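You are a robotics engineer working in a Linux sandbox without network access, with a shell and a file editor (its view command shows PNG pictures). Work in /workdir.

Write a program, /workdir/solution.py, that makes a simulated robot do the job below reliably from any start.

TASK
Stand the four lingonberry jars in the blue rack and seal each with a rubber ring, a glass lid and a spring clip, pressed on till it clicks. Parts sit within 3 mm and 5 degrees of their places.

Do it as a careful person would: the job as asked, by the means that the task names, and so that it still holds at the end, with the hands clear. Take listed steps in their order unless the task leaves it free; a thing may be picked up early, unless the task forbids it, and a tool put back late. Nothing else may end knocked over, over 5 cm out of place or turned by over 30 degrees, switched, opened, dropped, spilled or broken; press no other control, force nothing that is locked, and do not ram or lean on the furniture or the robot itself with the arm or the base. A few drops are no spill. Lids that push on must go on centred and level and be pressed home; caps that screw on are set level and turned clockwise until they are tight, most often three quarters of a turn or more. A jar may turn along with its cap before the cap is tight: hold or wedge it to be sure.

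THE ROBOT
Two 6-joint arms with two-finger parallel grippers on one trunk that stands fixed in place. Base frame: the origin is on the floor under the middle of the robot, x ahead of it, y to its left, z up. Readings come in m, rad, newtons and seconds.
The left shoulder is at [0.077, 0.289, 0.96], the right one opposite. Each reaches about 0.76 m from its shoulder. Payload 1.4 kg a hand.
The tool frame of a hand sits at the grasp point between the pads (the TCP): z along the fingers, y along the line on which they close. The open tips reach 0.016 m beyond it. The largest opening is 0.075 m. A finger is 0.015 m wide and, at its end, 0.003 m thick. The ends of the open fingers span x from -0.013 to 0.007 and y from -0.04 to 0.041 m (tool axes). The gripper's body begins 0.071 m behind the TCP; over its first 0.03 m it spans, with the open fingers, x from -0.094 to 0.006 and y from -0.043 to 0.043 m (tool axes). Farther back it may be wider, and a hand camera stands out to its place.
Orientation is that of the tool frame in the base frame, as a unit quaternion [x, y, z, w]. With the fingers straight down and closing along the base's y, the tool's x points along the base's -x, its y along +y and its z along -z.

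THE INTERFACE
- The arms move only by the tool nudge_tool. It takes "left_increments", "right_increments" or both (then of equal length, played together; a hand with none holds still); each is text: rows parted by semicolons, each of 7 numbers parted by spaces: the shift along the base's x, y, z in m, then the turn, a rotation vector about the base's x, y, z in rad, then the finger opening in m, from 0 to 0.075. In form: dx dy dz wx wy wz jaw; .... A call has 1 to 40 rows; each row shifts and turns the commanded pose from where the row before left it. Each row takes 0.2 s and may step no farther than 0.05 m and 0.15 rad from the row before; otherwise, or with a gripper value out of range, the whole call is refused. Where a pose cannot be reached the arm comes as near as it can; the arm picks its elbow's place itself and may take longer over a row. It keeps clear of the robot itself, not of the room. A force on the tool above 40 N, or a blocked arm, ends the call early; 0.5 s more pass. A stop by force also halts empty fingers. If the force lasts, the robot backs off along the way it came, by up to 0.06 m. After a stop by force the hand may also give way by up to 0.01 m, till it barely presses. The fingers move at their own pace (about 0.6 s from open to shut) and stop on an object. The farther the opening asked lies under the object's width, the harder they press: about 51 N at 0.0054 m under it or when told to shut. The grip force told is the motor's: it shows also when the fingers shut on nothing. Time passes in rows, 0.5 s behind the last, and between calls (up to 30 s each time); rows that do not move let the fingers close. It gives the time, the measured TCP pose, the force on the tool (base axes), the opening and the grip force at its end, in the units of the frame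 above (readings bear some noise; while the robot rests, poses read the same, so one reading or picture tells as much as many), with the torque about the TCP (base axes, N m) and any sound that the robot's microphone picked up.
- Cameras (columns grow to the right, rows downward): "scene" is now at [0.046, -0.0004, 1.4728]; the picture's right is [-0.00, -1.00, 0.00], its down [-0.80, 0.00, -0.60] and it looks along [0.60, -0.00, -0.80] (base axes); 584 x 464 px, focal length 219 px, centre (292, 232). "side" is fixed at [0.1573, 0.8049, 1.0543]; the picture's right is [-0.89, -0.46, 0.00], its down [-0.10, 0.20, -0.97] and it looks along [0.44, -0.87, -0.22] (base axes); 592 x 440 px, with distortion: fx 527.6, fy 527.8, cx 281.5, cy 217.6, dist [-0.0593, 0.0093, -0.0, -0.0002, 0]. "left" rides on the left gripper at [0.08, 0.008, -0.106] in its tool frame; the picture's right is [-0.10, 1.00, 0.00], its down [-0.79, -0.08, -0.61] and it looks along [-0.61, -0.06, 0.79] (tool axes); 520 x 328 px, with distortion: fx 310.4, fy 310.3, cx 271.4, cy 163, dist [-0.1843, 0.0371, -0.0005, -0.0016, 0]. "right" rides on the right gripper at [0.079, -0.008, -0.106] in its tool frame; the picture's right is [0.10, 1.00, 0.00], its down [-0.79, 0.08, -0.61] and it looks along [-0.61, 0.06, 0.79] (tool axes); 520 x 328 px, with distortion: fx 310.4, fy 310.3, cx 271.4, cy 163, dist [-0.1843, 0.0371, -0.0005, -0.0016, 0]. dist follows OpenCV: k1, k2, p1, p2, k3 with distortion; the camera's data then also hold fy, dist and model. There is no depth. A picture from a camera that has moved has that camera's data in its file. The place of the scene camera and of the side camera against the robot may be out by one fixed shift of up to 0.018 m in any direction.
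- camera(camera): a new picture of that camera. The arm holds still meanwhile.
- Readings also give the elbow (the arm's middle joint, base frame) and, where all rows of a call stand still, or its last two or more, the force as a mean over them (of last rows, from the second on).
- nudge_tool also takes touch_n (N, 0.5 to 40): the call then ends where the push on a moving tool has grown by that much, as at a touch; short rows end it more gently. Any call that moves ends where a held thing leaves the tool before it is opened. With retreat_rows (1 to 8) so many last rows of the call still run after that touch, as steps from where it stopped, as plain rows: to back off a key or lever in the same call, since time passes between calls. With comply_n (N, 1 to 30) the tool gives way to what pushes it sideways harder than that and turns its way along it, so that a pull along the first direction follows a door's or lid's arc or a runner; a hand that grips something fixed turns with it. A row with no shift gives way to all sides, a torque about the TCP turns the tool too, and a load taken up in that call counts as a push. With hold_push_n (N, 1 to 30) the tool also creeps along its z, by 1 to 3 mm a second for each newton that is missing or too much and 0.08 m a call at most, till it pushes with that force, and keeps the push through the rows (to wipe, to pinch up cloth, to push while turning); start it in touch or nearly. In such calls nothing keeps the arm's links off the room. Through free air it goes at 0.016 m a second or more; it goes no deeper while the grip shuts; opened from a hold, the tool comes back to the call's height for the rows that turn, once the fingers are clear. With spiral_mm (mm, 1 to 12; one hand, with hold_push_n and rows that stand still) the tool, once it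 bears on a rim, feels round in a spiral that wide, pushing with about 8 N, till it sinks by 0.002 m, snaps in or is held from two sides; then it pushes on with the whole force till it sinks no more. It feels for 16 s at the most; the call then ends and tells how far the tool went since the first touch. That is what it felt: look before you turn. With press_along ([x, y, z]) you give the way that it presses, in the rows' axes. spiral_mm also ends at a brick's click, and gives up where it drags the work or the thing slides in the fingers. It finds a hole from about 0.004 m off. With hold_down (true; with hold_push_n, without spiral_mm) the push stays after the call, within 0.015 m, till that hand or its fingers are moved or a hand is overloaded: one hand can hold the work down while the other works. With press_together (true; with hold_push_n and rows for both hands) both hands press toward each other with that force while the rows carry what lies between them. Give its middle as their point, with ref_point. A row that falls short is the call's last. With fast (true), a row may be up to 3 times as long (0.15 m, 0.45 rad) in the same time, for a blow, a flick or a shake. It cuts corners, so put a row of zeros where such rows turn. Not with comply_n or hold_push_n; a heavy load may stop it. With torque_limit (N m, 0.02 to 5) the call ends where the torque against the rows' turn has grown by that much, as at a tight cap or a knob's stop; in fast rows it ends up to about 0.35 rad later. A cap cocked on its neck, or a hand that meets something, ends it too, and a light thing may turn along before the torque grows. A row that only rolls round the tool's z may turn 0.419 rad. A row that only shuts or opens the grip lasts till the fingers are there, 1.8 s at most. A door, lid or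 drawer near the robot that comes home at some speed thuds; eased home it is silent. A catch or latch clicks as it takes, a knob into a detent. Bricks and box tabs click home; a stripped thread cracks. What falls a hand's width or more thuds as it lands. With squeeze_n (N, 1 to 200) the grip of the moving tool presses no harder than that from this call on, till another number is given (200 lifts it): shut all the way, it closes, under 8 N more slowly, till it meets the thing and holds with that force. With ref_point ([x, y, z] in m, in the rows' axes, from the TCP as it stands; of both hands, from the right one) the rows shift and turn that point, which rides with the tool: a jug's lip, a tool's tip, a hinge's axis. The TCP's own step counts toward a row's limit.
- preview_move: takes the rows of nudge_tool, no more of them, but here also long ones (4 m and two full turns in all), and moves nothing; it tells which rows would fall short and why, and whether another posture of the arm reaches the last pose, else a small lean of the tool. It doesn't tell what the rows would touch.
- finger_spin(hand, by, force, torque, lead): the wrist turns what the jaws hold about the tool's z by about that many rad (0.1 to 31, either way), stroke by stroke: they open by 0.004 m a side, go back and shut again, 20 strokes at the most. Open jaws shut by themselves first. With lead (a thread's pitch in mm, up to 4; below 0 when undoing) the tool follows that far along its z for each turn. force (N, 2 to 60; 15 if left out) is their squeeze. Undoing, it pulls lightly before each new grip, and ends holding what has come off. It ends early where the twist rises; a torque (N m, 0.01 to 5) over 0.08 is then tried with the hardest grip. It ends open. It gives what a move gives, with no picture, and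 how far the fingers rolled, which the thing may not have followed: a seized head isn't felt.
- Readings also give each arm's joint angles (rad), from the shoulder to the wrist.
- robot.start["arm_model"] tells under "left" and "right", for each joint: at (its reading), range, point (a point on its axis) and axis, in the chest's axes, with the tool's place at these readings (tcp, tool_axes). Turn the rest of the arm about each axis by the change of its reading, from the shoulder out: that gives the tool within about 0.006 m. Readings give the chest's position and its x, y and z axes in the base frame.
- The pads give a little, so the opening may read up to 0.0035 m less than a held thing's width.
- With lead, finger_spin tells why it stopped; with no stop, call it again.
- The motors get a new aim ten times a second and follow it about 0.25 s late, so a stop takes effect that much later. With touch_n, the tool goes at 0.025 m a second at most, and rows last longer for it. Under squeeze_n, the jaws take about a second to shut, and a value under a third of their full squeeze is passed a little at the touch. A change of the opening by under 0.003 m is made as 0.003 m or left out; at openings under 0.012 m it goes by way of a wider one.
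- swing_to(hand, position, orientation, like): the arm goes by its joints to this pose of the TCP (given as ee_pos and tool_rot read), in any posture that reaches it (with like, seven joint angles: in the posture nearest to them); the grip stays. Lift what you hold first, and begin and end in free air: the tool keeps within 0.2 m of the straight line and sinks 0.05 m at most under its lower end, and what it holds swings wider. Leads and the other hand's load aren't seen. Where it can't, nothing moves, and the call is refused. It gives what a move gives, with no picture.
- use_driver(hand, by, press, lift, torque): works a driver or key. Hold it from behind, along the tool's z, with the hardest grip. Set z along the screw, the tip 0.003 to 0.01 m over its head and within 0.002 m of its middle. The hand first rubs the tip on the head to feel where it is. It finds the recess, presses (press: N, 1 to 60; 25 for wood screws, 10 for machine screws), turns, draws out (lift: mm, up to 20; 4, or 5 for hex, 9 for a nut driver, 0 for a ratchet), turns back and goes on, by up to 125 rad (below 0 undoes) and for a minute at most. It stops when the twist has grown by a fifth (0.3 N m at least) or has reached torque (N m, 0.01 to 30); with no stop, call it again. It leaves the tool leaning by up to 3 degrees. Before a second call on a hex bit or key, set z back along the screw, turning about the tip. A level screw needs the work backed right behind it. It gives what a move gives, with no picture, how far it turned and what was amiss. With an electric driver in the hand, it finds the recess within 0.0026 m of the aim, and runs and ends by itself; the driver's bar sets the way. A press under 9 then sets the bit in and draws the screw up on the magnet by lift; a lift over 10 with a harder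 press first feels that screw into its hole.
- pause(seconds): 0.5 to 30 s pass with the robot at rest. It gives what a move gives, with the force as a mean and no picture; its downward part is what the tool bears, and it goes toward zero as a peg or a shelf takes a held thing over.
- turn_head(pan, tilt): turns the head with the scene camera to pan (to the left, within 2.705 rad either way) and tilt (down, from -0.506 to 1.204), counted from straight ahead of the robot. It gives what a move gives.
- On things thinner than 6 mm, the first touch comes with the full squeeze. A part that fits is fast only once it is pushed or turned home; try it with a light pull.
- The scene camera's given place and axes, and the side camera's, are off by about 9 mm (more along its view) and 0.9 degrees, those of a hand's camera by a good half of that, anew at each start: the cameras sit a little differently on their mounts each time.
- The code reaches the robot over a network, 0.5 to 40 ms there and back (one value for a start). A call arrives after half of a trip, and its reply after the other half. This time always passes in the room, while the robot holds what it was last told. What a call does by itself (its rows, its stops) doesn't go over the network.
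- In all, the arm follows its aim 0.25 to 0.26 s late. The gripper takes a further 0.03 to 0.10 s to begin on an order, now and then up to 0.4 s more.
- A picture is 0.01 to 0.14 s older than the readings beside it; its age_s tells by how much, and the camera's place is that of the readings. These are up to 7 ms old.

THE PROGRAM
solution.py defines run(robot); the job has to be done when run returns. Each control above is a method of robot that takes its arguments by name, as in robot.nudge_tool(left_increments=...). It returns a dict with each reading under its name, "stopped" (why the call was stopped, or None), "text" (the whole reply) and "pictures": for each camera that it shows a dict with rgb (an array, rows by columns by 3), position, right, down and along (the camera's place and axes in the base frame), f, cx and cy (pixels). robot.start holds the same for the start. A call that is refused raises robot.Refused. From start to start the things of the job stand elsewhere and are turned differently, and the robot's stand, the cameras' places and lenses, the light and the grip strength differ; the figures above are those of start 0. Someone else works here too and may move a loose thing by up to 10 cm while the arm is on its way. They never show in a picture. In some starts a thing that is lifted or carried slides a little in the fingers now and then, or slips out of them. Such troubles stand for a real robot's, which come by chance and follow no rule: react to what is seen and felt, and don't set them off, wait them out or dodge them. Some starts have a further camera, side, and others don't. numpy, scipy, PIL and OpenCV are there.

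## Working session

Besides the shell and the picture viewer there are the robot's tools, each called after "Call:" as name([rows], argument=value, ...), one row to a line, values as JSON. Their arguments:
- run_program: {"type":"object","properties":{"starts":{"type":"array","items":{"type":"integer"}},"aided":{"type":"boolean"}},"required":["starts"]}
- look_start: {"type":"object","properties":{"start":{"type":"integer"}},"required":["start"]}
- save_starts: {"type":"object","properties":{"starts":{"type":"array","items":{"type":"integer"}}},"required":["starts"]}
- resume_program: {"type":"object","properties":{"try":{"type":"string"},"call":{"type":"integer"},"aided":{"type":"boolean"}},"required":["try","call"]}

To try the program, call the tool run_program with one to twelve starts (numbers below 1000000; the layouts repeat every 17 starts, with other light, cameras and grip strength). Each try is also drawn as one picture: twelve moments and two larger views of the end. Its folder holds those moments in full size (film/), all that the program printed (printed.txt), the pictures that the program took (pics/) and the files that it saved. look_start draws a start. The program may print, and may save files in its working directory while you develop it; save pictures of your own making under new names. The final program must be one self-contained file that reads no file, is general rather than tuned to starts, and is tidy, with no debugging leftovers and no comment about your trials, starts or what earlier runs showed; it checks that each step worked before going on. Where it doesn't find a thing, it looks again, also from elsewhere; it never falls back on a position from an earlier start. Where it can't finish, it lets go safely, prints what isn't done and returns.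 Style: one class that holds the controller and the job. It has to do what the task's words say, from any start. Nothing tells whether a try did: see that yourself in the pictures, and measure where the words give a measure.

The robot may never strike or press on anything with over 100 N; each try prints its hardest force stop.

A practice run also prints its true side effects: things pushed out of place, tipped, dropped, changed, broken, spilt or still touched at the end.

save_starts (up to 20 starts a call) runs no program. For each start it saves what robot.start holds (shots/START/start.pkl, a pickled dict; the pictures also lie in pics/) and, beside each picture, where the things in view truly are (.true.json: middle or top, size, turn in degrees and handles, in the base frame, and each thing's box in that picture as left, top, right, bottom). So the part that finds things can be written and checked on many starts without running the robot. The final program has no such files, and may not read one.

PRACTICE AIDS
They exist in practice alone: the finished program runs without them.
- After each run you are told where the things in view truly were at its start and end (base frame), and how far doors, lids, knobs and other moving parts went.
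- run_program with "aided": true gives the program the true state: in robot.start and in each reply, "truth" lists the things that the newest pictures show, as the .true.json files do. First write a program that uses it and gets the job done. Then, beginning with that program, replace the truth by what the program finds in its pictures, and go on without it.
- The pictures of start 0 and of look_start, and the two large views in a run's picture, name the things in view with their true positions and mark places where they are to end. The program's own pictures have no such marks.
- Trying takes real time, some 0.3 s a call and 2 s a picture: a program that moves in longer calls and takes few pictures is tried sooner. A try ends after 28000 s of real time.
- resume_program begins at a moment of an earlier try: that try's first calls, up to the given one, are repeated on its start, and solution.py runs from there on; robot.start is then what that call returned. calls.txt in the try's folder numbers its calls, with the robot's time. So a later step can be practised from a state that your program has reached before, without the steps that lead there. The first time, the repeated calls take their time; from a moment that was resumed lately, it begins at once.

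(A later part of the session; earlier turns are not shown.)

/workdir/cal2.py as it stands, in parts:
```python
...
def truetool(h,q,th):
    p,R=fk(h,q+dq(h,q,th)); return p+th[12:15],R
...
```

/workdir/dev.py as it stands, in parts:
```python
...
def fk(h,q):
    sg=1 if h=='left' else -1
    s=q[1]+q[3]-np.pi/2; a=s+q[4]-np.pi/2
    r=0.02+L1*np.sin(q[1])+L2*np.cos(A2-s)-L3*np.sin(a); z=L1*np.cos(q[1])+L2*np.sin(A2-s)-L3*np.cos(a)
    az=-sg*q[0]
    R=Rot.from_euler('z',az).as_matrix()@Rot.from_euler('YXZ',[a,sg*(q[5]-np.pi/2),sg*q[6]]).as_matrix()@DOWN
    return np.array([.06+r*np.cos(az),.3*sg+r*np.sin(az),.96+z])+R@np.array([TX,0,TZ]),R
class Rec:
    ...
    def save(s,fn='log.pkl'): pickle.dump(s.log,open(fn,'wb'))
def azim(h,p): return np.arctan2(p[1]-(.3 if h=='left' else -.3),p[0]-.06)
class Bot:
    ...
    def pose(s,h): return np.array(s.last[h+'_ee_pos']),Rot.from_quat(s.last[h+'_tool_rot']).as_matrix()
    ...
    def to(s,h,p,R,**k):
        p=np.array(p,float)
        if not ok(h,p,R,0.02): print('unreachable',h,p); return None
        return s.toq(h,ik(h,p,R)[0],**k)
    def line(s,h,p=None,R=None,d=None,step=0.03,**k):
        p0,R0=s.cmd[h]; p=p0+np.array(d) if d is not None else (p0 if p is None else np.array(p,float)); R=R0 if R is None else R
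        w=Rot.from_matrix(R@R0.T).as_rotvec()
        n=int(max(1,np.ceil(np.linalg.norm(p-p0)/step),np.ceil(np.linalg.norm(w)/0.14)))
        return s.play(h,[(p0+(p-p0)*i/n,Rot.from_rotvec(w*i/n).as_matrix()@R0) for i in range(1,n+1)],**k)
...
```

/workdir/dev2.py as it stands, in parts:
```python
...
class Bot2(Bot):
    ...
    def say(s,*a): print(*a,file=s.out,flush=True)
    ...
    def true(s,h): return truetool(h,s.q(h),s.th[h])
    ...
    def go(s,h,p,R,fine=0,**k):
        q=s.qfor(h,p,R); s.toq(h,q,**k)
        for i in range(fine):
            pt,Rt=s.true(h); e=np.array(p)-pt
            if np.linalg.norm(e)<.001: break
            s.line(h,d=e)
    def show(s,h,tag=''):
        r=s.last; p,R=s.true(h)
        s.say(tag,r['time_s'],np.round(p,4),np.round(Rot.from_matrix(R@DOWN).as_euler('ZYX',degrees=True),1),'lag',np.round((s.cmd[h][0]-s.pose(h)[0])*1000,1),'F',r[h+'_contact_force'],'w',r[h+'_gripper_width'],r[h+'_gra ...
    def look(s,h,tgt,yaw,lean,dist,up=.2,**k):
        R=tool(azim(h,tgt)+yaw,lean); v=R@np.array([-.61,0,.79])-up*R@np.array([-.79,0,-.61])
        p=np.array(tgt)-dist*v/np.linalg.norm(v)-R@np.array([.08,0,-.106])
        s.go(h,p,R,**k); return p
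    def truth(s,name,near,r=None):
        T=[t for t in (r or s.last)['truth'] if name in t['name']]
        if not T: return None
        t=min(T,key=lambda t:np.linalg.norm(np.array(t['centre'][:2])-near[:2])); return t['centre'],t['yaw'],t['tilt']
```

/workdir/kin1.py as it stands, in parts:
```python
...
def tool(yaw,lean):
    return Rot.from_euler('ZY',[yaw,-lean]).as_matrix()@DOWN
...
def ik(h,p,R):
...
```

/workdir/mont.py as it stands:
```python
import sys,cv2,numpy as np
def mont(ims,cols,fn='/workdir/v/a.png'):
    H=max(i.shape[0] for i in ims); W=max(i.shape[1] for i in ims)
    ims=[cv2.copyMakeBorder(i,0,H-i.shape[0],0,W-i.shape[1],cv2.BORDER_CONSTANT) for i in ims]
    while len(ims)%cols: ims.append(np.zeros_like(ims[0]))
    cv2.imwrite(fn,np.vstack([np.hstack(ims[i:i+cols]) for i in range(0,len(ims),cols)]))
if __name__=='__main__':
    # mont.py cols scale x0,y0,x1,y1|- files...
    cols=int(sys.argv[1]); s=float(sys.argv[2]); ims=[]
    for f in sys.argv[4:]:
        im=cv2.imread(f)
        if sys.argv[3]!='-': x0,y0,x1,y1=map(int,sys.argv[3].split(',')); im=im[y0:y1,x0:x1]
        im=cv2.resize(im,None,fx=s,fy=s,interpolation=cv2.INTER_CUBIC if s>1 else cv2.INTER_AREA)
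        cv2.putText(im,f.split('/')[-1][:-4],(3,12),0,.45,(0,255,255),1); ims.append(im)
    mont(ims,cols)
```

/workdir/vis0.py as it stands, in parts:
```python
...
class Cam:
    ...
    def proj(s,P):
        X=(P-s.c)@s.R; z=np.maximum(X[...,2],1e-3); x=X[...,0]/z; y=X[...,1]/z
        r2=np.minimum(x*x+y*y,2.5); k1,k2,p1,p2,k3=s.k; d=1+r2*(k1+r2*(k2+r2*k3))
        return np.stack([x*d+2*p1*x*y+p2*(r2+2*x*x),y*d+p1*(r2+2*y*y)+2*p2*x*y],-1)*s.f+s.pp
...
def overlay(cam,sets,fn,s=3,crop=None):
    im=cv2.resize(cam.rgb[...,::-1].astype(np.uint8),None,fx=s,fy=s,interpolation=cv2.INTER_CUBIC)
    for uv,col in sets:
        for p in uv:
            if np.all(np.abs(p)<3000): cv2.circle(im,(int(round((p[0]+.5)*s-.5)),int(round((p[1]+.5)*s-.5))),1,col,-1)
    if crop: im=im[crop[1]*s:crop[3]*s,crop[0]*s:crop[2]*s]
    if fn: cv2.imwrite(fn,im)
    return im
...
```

View /workdir/v/a.png

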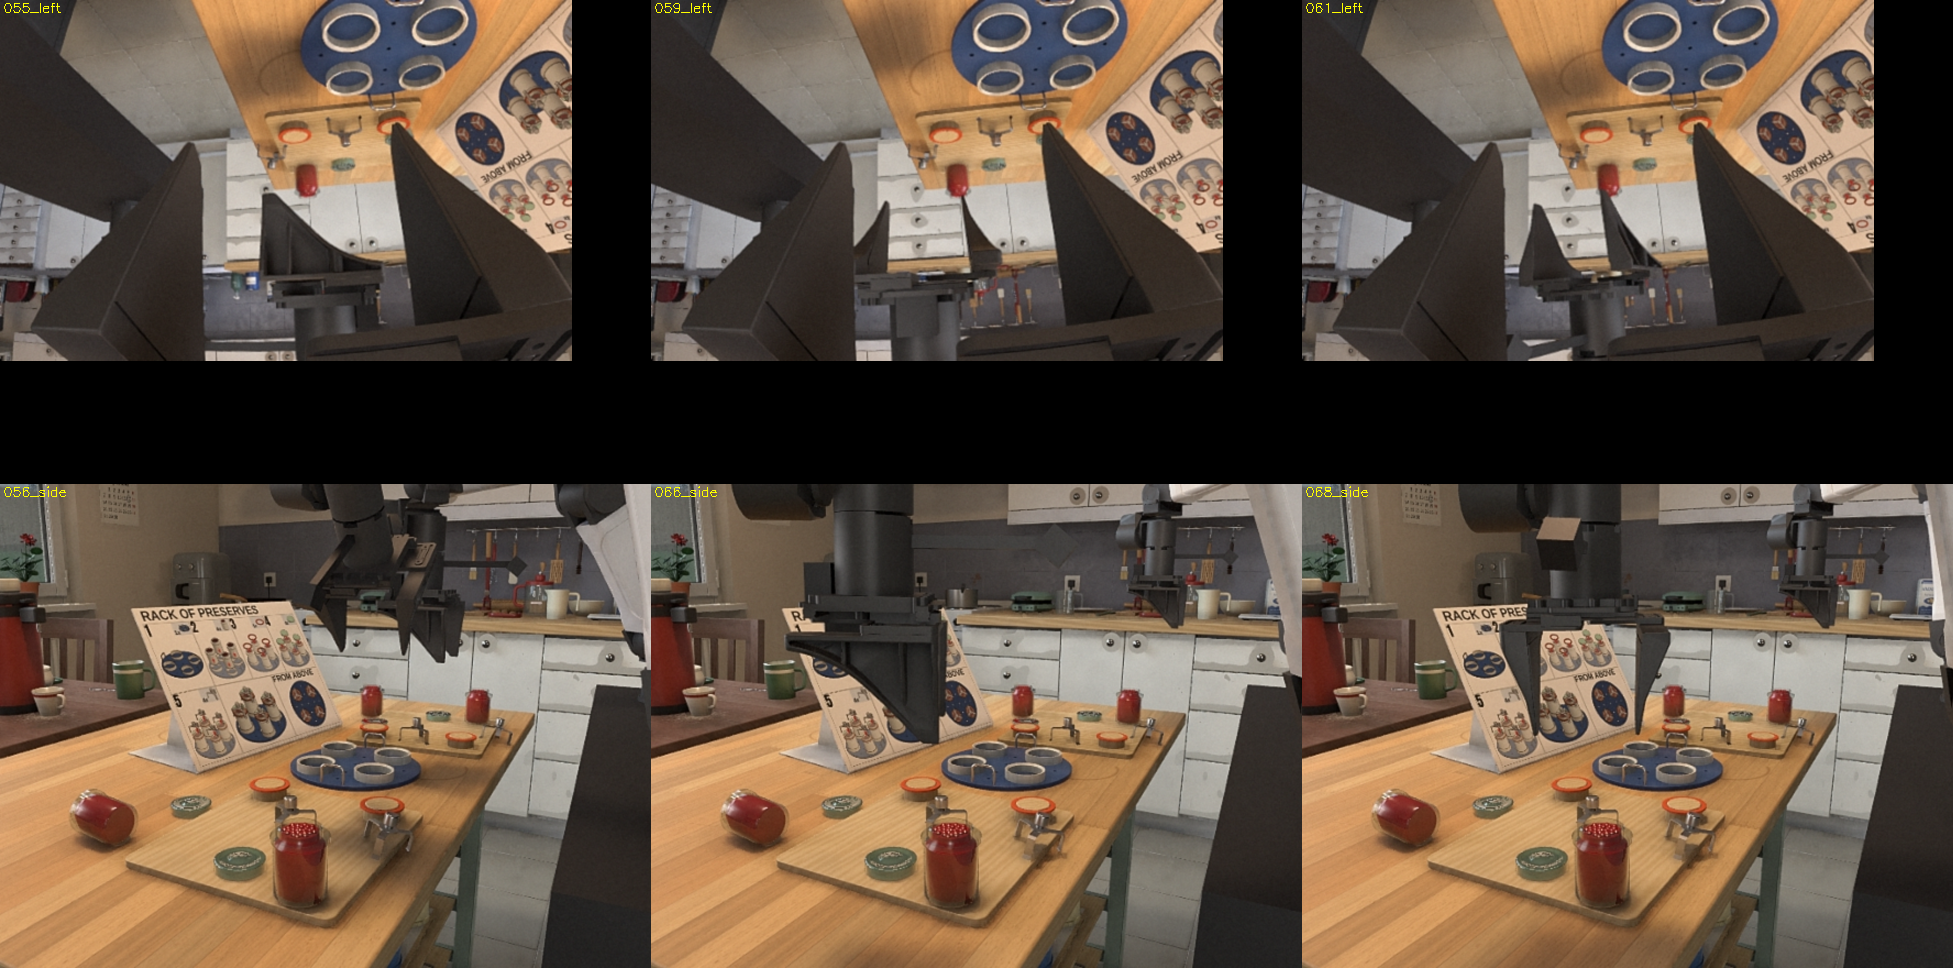

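```bash
cd /workdir; cat > an2.py <<'E'
from cal2 import *
from mont import mont
L=pickle.load(open('runs/007_start0/log.pkl','rb')); th=pickle.load(open('cal2.pkl','rb'))
ims=[]
for n,k,r in L:
    if n=='nudge_tool': last=r
    if n=='camera' and k['camera']=='side':
        c=Cam(r['pictures']['side']); c.rgb=255*(c.rgb/255)**.55
        p,R=truetool('left',np.array(last['left_joint angles']),th['start0','left'])
        g=np.array([(x,0,z) for x in np.arange(-.12,.121,.02) for z in np.arange(-.2,.021,.02)])
        if len(ims)==2: g=g[:,[1,0,2]]
        ims.append(overlay(c,[(c.proj(p+g@R.T),(0,255,0)),(c.proj(p[None]),(0,0,255)),(c.proj(p[None]+R@[.08,.008,-.106]),(255,0,255))],None,2.5.__int__()+1,(100,0,420,250)))
mont(ims[1:],2)
E
python3 an2.py
```

```text
(no output)
```

View /workdir/v/a.png

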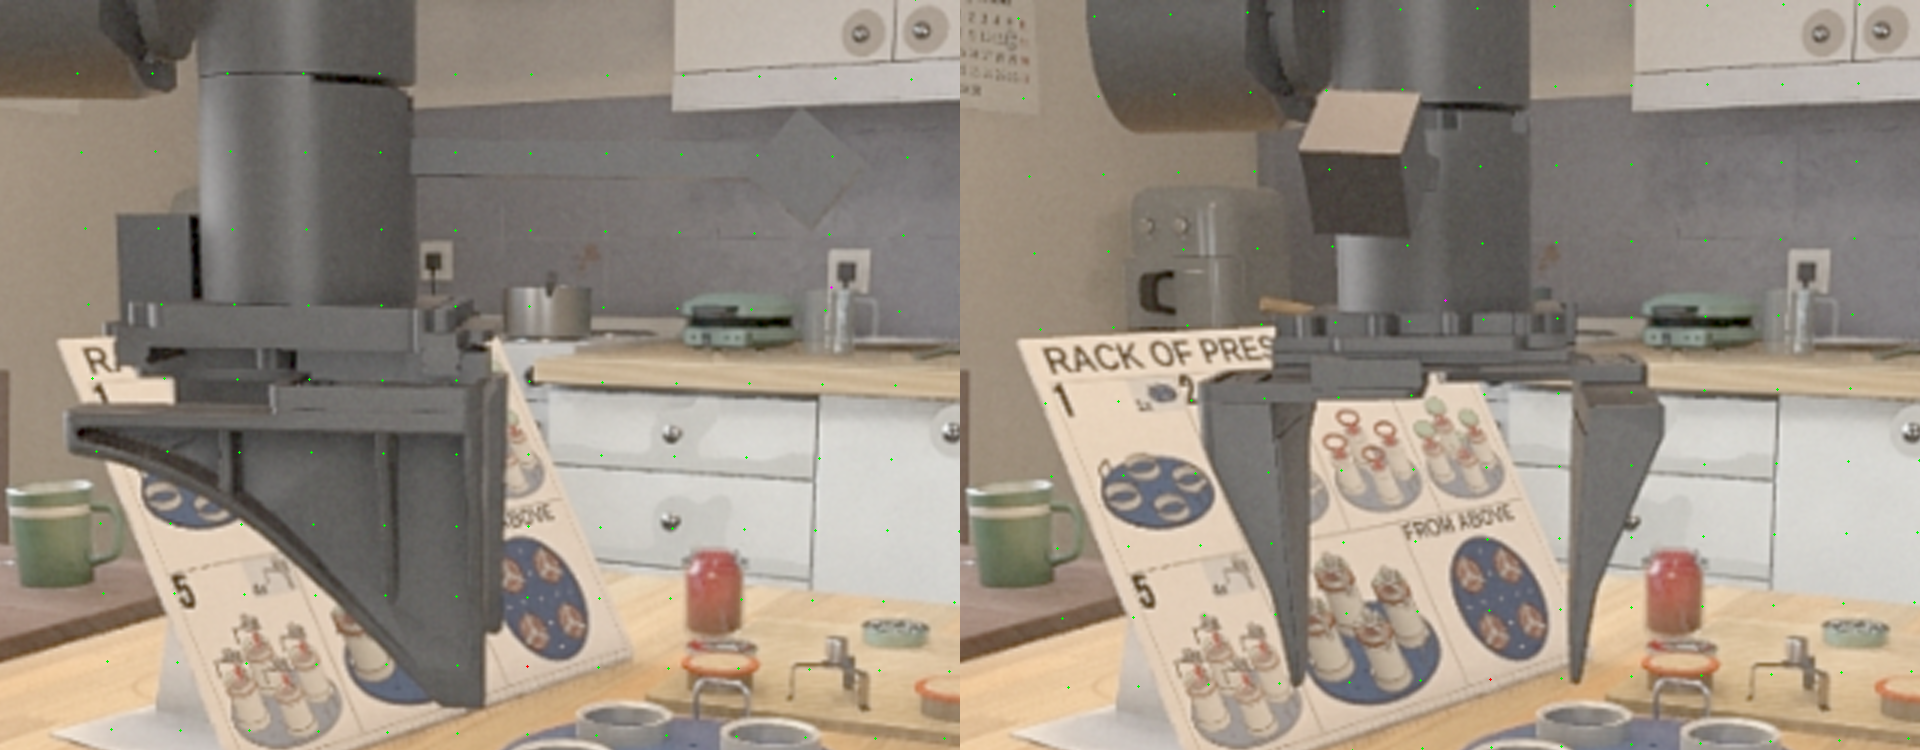

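```bash
cd /workdir
cat > solution.py <<'E'
import sys; sys.path.insert(0,'/workdir')
from dev2 import *
def run(robot):
    rec=Rec(robot); b=Bot2(rec,0)
    h='right'; Z=np.array([0,0,1.])
    def settle(p,n=5):
        for i in range(n):
            e=p-b.true(h)[0]; b.say('   err',(e*1e3).round(1))
            if np.linalg.norm(e[:2])<.0007 and abs(e[2])<.002: break
            b.line(h,d=e)
    def tr(name,near): b.say('   truth',name,b.truth(name,np.array(near)))
    try:
        well=np.array([.4657,-.1206,0])
        b.look('left',well+Z*.80,-.3,.6,.25,up=0); b.show('left'); b.cam('left')
        for name,t,zg,sq,zc in(('jar',(.393,-.459,.786),.815,25,.746+.0365),('ring',(.381,-.259,.767),.7785,8,.812),('lid',(.478,-.454,.756),.769,15,.818),('clip',(.472,-.251,.772),.801,50,.825)):
            t=np.array(t); R=tool(azim(h,t),.2); tip=R@np.array([.002,0,.011])
            p=np.array([t[0]-tip[0],t[1]-tip[1],zg])
            b.go(h,(p[0],p[1],.89),R,jaw=.075 if name!='clip' else .04); b.go(h,p+Z*.025,R,step=.02); settle(p+Z*.025)
            b.line(h,d=-Z*.025,step=.008); settle(p,2); b.show(h,name+' at'); b.cam(h)
            b.line(h,jaw=0,squeeze_n=sq,tail=3); b.show(h,'shut'); tr(name,t); b.cam(h)
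            b.line(h,d=Z*.02,step=.007); b.line(h,d=Z*(.9-zg-.02)); b.show(h,'lift'); b.cam(h); tr(name,t)
            R=tool(azim(h,well),.2)
            b.go(h,well+Z*.9,R,step=.03); b.cam(h); b.line(h)
            c=np.array(b.truth(name,well)[0]); off=c-b.true(h)[0]; tr(name,well)
            if name!='jar': well[:2]=b.truth('jar',well)[0][:2]
            p=well+Z*zc-off; up=.03 if name!='clip' else .04
            b.go(h,p+Z*up,R,step=.02); settle(p+Z*up); b.show(h,'hover'); tr(name,well); b.cam(h); b.cam('left')
            for i in range(int(up/.005)+4):
                b.line(h,d=-Z*.005); b.show(h,'  down'); tr(name,well)
            if name=='clip':
                for i in range(8):
                    b.line(h,d=-Z*.005); b.show(h,'  down'); tr(name,well)
                    if b.last['stopped']: break
            b.cam(h); b.cam('left')
            b.line(h,d=(b.pose(h)[0]-b.cmd[h][0])*.7)
            b.line(h,jaw=.075 if name!='clip' else .04,tail=2); b.show(h,'open'); b.line(h,d=Z*.06); tr(name,well); b.cam(h); b.cam('left')
    finally: rec.save()
E
```

```text
(no output)
```

Call:
run_program(starts=[0], aided=true)

```text
start 0: the program crashed; ended at 46 s after 55 calls; force stops 0; side effects: none; picture: runs/008_start0/film.png
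truly, at the start (base frame, m): preserving rack middle [0.513, -0.068, 0.759], turned -87.0 degrees; lingonberry jar middle [0.678, 0.33, 0.768], turned 80.0 degrees; rubber ring middle [0.56, 0.13, 0.767], turned -90.0 degrees; glass lid middle [0.64, 0.208, 0.746], turned -118.0 degrees; lingonberry jar middle [0.636, -0.449, 0.776], turned 135.0 degrees; rubber ring middle [0.551, -0.249, 0.767], turned -87.0 degrees; glass lid middle [0.578, -0.322, 0.756], turned 74.0 degrees; lingonberry jar middle [0.392, 0.347, 0.786], turned -90.0 degrees; rubber ring middle [0.39, 0.13, 0.767], turned -90.0 degrees; glass lid middle [0.475, 0.33, 0.756], turned -90.0 degrees; lingonberry jar middle [0.393, -0.459, 0.786], turned -87.0 degrees; rubber ring middle [0.381, -0.259, 0.767], turned -87.0 degrees; glass lid middle [0.478, -0.454, 0.756], turned -87.0 degrees; spring clip middle [0.468, 0.217, 0.772], turned 122.0 degrees; spring clip middle [0.472, -0.251, 0.772], turned -62.0 degrees; spring clip middle [0.359, 0.205, 0.77], turned -115.0 degrees
truly, at the end (base frame, m): preserving rack middle [0.513, -0.068, 0.759], turned -87.0 degrees; lingonberry jar middle [0.678, 0.33, 0.768], turned 80.0 degrees; rubber ring middle [0.56, 0.13, 0.767], turned -90.0 degrees; glass lid middle [0.64, 0.208, 0.746], turned -118.0 degrees; lingonberry jar middle [0.636, -0.449, 0.776], turned 135.0 degrees; rubber ring middle [0.551, -0.249, 0.767], turned -87.0 degrees; glass lid middle [0.578, -0.322, 0.756], turned 74.0 degrees; lingonberry jar middle [0.392, 0.347, 0.786], turned -90.0 degrees; rubber ring middle [0.39, 0.13, 0.767], turned -90.0 degrees; glass lid middle [0.475, 0.33, 0.756], turned -90.0 degrees; lingonberry jar middle [0.465, -0.121, 0.784], turned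 -38.0 degrees; rubber ring middle [0.38, -0.258, 0.769], turned -91.0 degrees; glass lid middle [0.477, -0.454, 0.756], turned -87.0 degrees; spring clip middle [0.468, 0.217, 0.772], turned 122.0 degrees; spring clip middle [0.472, -0.251, 0.772], turned -62.0 degrees; spring clip middle [0.359, 0.205, 0.77], turned -115.0 degrees
   ! ['stopped in row 3 (right hand): the held thing left the tool; the commanded pose is now the measured one']
Traceback (most recent call last):
  File "solution.py", line 27, in run
    b.go(h,p+Z*up,R,step=.02); settle(p+Z*up); b.show(h,'hover'); tr(name,well); b.cam(h); b.cam('left')
    ~~~~^^^^^^^^^^^^^^^^^^^^^
  File "/workdir/dev2.py", line 12, in go
    q=s.qfor(h,p,R); s.toq(h,q,**k)
  File "/workdir/dev2.py", line 10, in qfor
    q=ik(h,np.array(p)-s.th[h][12:15],R)[0]; return q-dq(h,q,s.th[h])
      ~~~~~~~~~~~~~~~~~~~~~~~~~~~~~~~~~~^^^
TypeError: 'NoneType' object is not subscriptable
```

```bash
cd /workdir; cat runs/008_start0/out.txt; cd runs/008_start0/pics; python3 /workdir/mont.py 4 1.5 110,0,430,250 $(ls *t.png | tail -n +3)
```

```text
 2.6 [ 0.4189 -0.0191  0.8429] [-62.4 -34.9   0.4] lag [-3.6 -1.4 -8.1] F [-0.2, -0.5, 2.6] w 0.0751 0.0  
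   err [-0.2  3.5 -6.9]
   err [-0.5 -0.4  1.1]
   err [-0.2 -0.3  1.1]
jar at 7.3 [ 0.393  -0.4586  0.8139] [-25.3 -11.8  -0.4] lag [-0.6  3.3 -5.7] F [0.1, 0.5, 1.0] w 0.0751 0.0  
shut 9.4 [ 0.3929 -0.4587  0.8128] [-25.3 -11.9  -0.3] lag [-0.5  3.4 -4.7] F [0.1, -1.5, 2.5] w 0.057 25.5  
   truth jar ([0.393, -0.458, 0.787], -87.0, 0)
lift 11.7 [ 0.3884 -0.4559  0.8791] [-25.4  -9.9  -0.4] lag [ 4.3  0.3 14. ] F [-2.4, 0.5, -5.6] w 0.057 24.8  
   truth jar ([0.387, -0.455, 0.852], -87.0, 2)
   truth jar ([0.466, -0.123, 0.872], -38.0, 0)
   err [ 1.1  1.3 -3.5]
   err [1.9 0.6 1. ]
   err [2.4 1.3 4. ]
   err [-3.  -1.6  1.1]
   err [-3.1 -1.6  0.7]
hover 20.5 [ 0.46   -0.1214  0.8333] [ 23.8 -10.   -0. ] lag [3.4 1.5 9.2] F [5.9, 2.3, -3.4] w 0.057 25.6  
   truth jar ([0.46, -0.123, 0.806], -38.0, 2)
  down 21.2 [ 0.4593 -0.1218  0.83  ] [23.8 -9.9 -0. ] lag [4.1 1.9 7.5] F [4.3, 1.2, -1.8] w 0.057 24.9  
   truth jar ([0.459, -0.123, 0.804], -38.0, 2)
  down 22.0 [ 0.4594 -0.1221  0.8271] [ 23.8 -10.2  -0.1] lag [4.  2.2 5.4] F [2.6, 1.0, -1.3] w 0.057 24.7  
   truth jar ([0.46, -0.123, 0.801], -38.0, 2)
  down 22.7 [ 0.4604 -0.1215  0.8251] [ 23.8 -10.6  -0. ] lag [3.  1.6 2.4] F [0.8, 1.3, -0.8] w 0.057 24.9  
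   truth jar ([0.461, -0.123, 0.799], -38.0, 1)
  down 23.4 [ 0.4606 -0.1217  0.8242] [ 23.8 -10.8   0.1] lag [ 2.8  1.8 -1.7] F [4.3, 1.7, 2.4] w 0.057 24.8  
   truth jar ([0.461, -0.123, 0.798], -38.0, 1)
  down 24.1 [ 0.462  -0.1211  0.8234] [ 23.8 -11.2   0.1] lag [ 1.3  1.2 -5.9] F [3.7, 1.7, 2.0] w 0.057 25.5  
   truth jar ([0.462, -0.122, 0.797], -38.0, 3)
  down 24.9 [ 0.4667 -0.1194  0.8211] [ 23.7 -12.5  -0.1] lag [-3.4 -0.5 -8.7] F [3.8, 1.5, 2.2] w 0.057 25.4  
   truth jar ([0.465, -0.121, 0.795], -38.0, 8)
  down 25.6 [ 0.4688 -0.1183  0.8183] [ 23.8 -12.9  -0.1] lag [ -5.6  -1.6 -11. ] F [1.7, 0.3, 0.4] w 0.057 25.1  
   truth jar ([0.467, -0.121, 0.793], -38.0, 9)
  down 26.3 [ 0.4711 -0.1186  0.8129] [ 23.7 -13.5  -0.2] lag [ -7.9  -1.3 -10.6] F [5.3, 2.4, 2.5] w 0.057 25.3  
   truth jar ([0.469, -0.12, 0.787], -38.0, 8)
  down 27.0 [ 0.4707 -0.118   0.8124] [ 23.8 -13.5  -0.2] lag [ -7.5  -1.9 -15.1] F [2.6, 0.9, 4.4] w 0.057 25.4  
   truth jar ([0.469, -0.12, 0.787], -38.0, 8)
  down 27.8 [ 0.4706 -0.1179  0.8119] [ 23.8 -13.5  -0.2] lag [ -7.4  -2.  -19.6] F [-0.7, 0.0, 7.9] w 0.057 25.2  
   truth jar ([0.469, -0.12, 0.787], -38.0, 8)
open 29.8 [ 0.471  -0.1184  0.8115] [ 23.7 -12.7  -0.2] lag [-2.6  0.  -5.4] F [-4.6, -1.3, 1.0] w 0.0751 0.0  
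   truth jar ([0.465, -0.121, 0.784], -38.0, 0)
   err [-2.3 -1.  -4.8]
   err [ 0.3  0.2 -0.3]
   err [-0.1  0.2 -2.7]
   err [1.2 0.3 1.4]
ring at 37.5 [ 0.3798 -0.2594  0.7771] [  7.5 -11.8  -0.3] lag [-0.5 -0.2 -4.6] F [-1.1, -0.1, 0.6] w 0.0751 0.1  
shut 40.1 [ 0.3799 -0.259   0.7761] [  7.5 -11.8  -0.3] lag [-0.6 -0.6 -3.6] F [-2.6, 0.1, 2.6] w 0.0567 10.5  
   truth ring ([0.382, -0.258, 0.768], -88.0, 0)
lift 43.4 [ 0.374  -0.2602  0.8839] [ 7.3 -9.7 -0.2] lag [2.2 0.3 5.4] F [-3.9, 0.0, -3.0] w 0.02 0.0  
   truth ring ([0.38, -0.258, 0.769], -90.0, 5)
   truth ring ([0.472, -0.251, 0.772], -62.0, 0)
```

View /workdir/v/a.png

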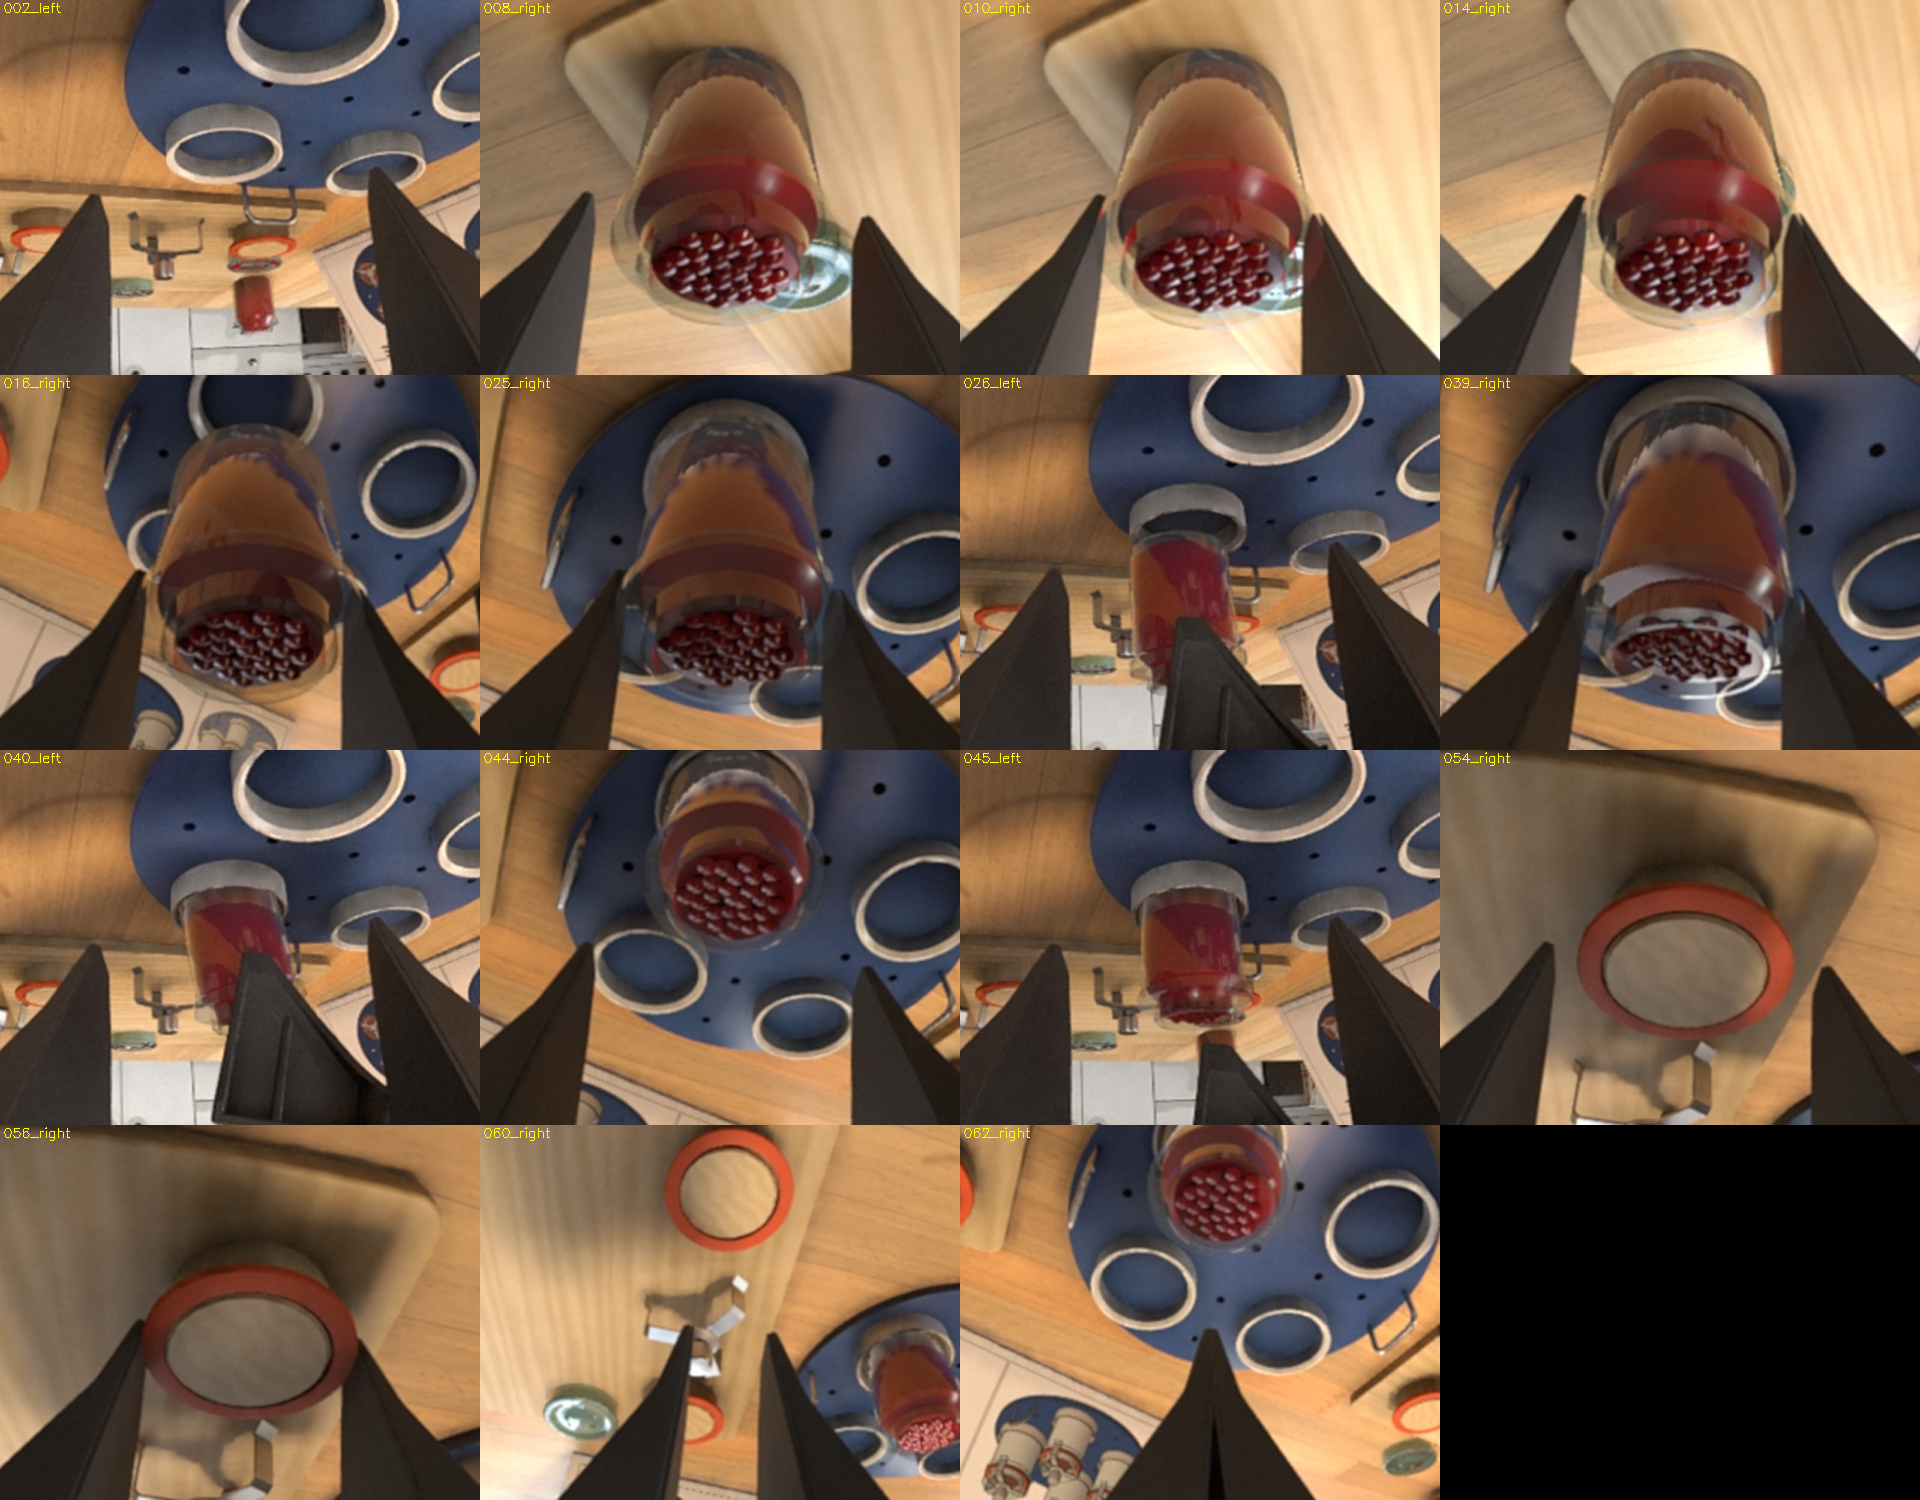

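```bash
cd /workdir; cat > solution.py <<'E'
import sys; sys.path.insert(0,'/workdir')
from dev import *
def run(robot):
    rec=Rec(robot); b=Bot(rec); rng=np.random.default_rng(2); out=[]
    H=('left','right')
    def both(Q):
        k={}
        for h in H:
            rows=[]; p0,R0=b.cmd[h]
            for q in Q[h]:
                p,R=fk(h,q); rows.append(' '.join(f'{v:.6f}' for v in [*(p-p0),*Rot.from_matrix(R@R0.T).as_rotvec(),.075])); p0,R0=p,R
            b.cmd[h]=(p0,R0); k[h+'_increments']=';'.join(rows)
        b.last=rec.nudge_tool(**k)
    A=np.array([.012,.036,0,.034,.03,.022,.018])
    try:
        for r_,le in((.33,.2),(.53,.45)):
            base={}
            for h,sg in(('left',1),('right',-1)):
                p=np.array([.06+r_*np.cos(.5),sg*(.3+r_*np.sin(.5)),.90]); b.to(h,p,tool(azim(h,p),le)); base[h]=ik(h,*b.cmd[h])[0]
            for i in range(110):
                Q={}; pre={}
                for h in H:
                    q=np.array(b.last[h+'_joint angles']); e=rng.uniform(-1,1,7)*A
                    far=np.abs(q-base[h])>.025; e[far]=-np.sign(q-base[h])[far]*np.abs(e[far])
                    if i>=55:
                        j=[0,1,3,4][i%4]; keep=e[j]; e*=0; e[j]=keep
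                    Q[h]=[q+e]; pre[h]=(q,b.pose(h))
                both(Q)
                for h in H: out.append((h,r_,i,pre[h],Q[h],np.array(b.last[h+'_joint angles']),b.pose(h),b.last[h+'_contact_force'],b.last[h+'_torque']))
    finally: pickle.dump(out,open('fr.pkl','wb'))
E
```

```text
(no output)
```

Call:
run_program(starts=[2])

```text
start 2: the program ran to its end; ended at 171 s after 224 calls; force stops 0; side effects: none; picture: runs/009_start2/film.png
truly, at the start (base frame, m): preserving rack middle [0.43, 0.096, 0.759], turned -98.0 degrees; lingonberry jar middle [0.557, 0.508, 0.786], turned -81.0 degrees; rubber ring middle [0.553, 0.289, 0.767], turned -93.0 degrees; glass lid middle [0.539, 0.41, 0.756], turned 178.0 degrees; lingonberry jar middle [0.573, -0.301, 0.786], turned -111.0 degrees; rubber ring middle [0.56, -0.1, 0.767], turned -90.0 degrees; glass lid middle [0.619, -0.207, 0.753], turned 161.0 degrees; lingonberry jar middle [0.358, 0.506, 0.786], turned 0.0 degrees; rubber ring middle [0.383, 0.298, 0.767], turned -93.0 degrees; glass lid middle [0.479, 0.493, 0.756], turned -93.0 degrees; lingonberry jar middle [0.384, -0.411, 0.768], turned -173.0 degrees; rubber ring middle [0.39, -0.1, 0.767], turned -90.0 degrees; glass lid middle [0.475, -0.3, 0.756], turned -90.0 degrees; spring clip middle [0.474, 0.293, 0.772], turned -93.0 degrees; spring clip middle [0.439, -0.212, 0.772], turned 176.0 degrees; spring clip middle [0.354, 0.42, 0.77], turned -73.0 degrees
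truly, at the end (base frame, m): preserving rack middle [0.43, 0.096, 0.759], turned -98.0 degrees; lingonberry jar middle [0.557, 0.508, 0.786], turned -81.0 degrees; rubber ring middle [0.553, 0.289, 0.767], turned -93.0 degrees; glass lid middle [0.539, 0.41, 0.756], turned 178.0 degrees; lingonberry jar middle [0.573, -0.301, 0.786], turned -111.0 degrees; rubber ring middle [0.56, -0.1, 0.767], turned -90.0 degrees; glass lid middle [0.619, -0.207, 0.753], turned 161.0 degrees; lingonberry jar middle [0.358, 0.506, 0.786], turned 0.0 degrees; rubber ring middle [0.383, 0.298, 0.767], turned -93.0 degrees; glass lid middle [0.479, 0.493, 0.756], turned -93.0 degrees; lingonberry jar middle [0.384, -0.411, 0.768], turned -173.0 degrees; rubber ring middle [0.39, -0.1, 0.767], turned -90.0 degrees; glass lid middle [0.475, -0.3, 0.756], turned -90.0 degrees; spring clip middle [0.474, 0.293, 0.772], turned -93.0 degrees; spring clip middle [0.439, -0.212, 0.772], turned 176.0 degrees; spring clip middle [0.354, 0.42, 0.77], turned -73.0 degrees
```

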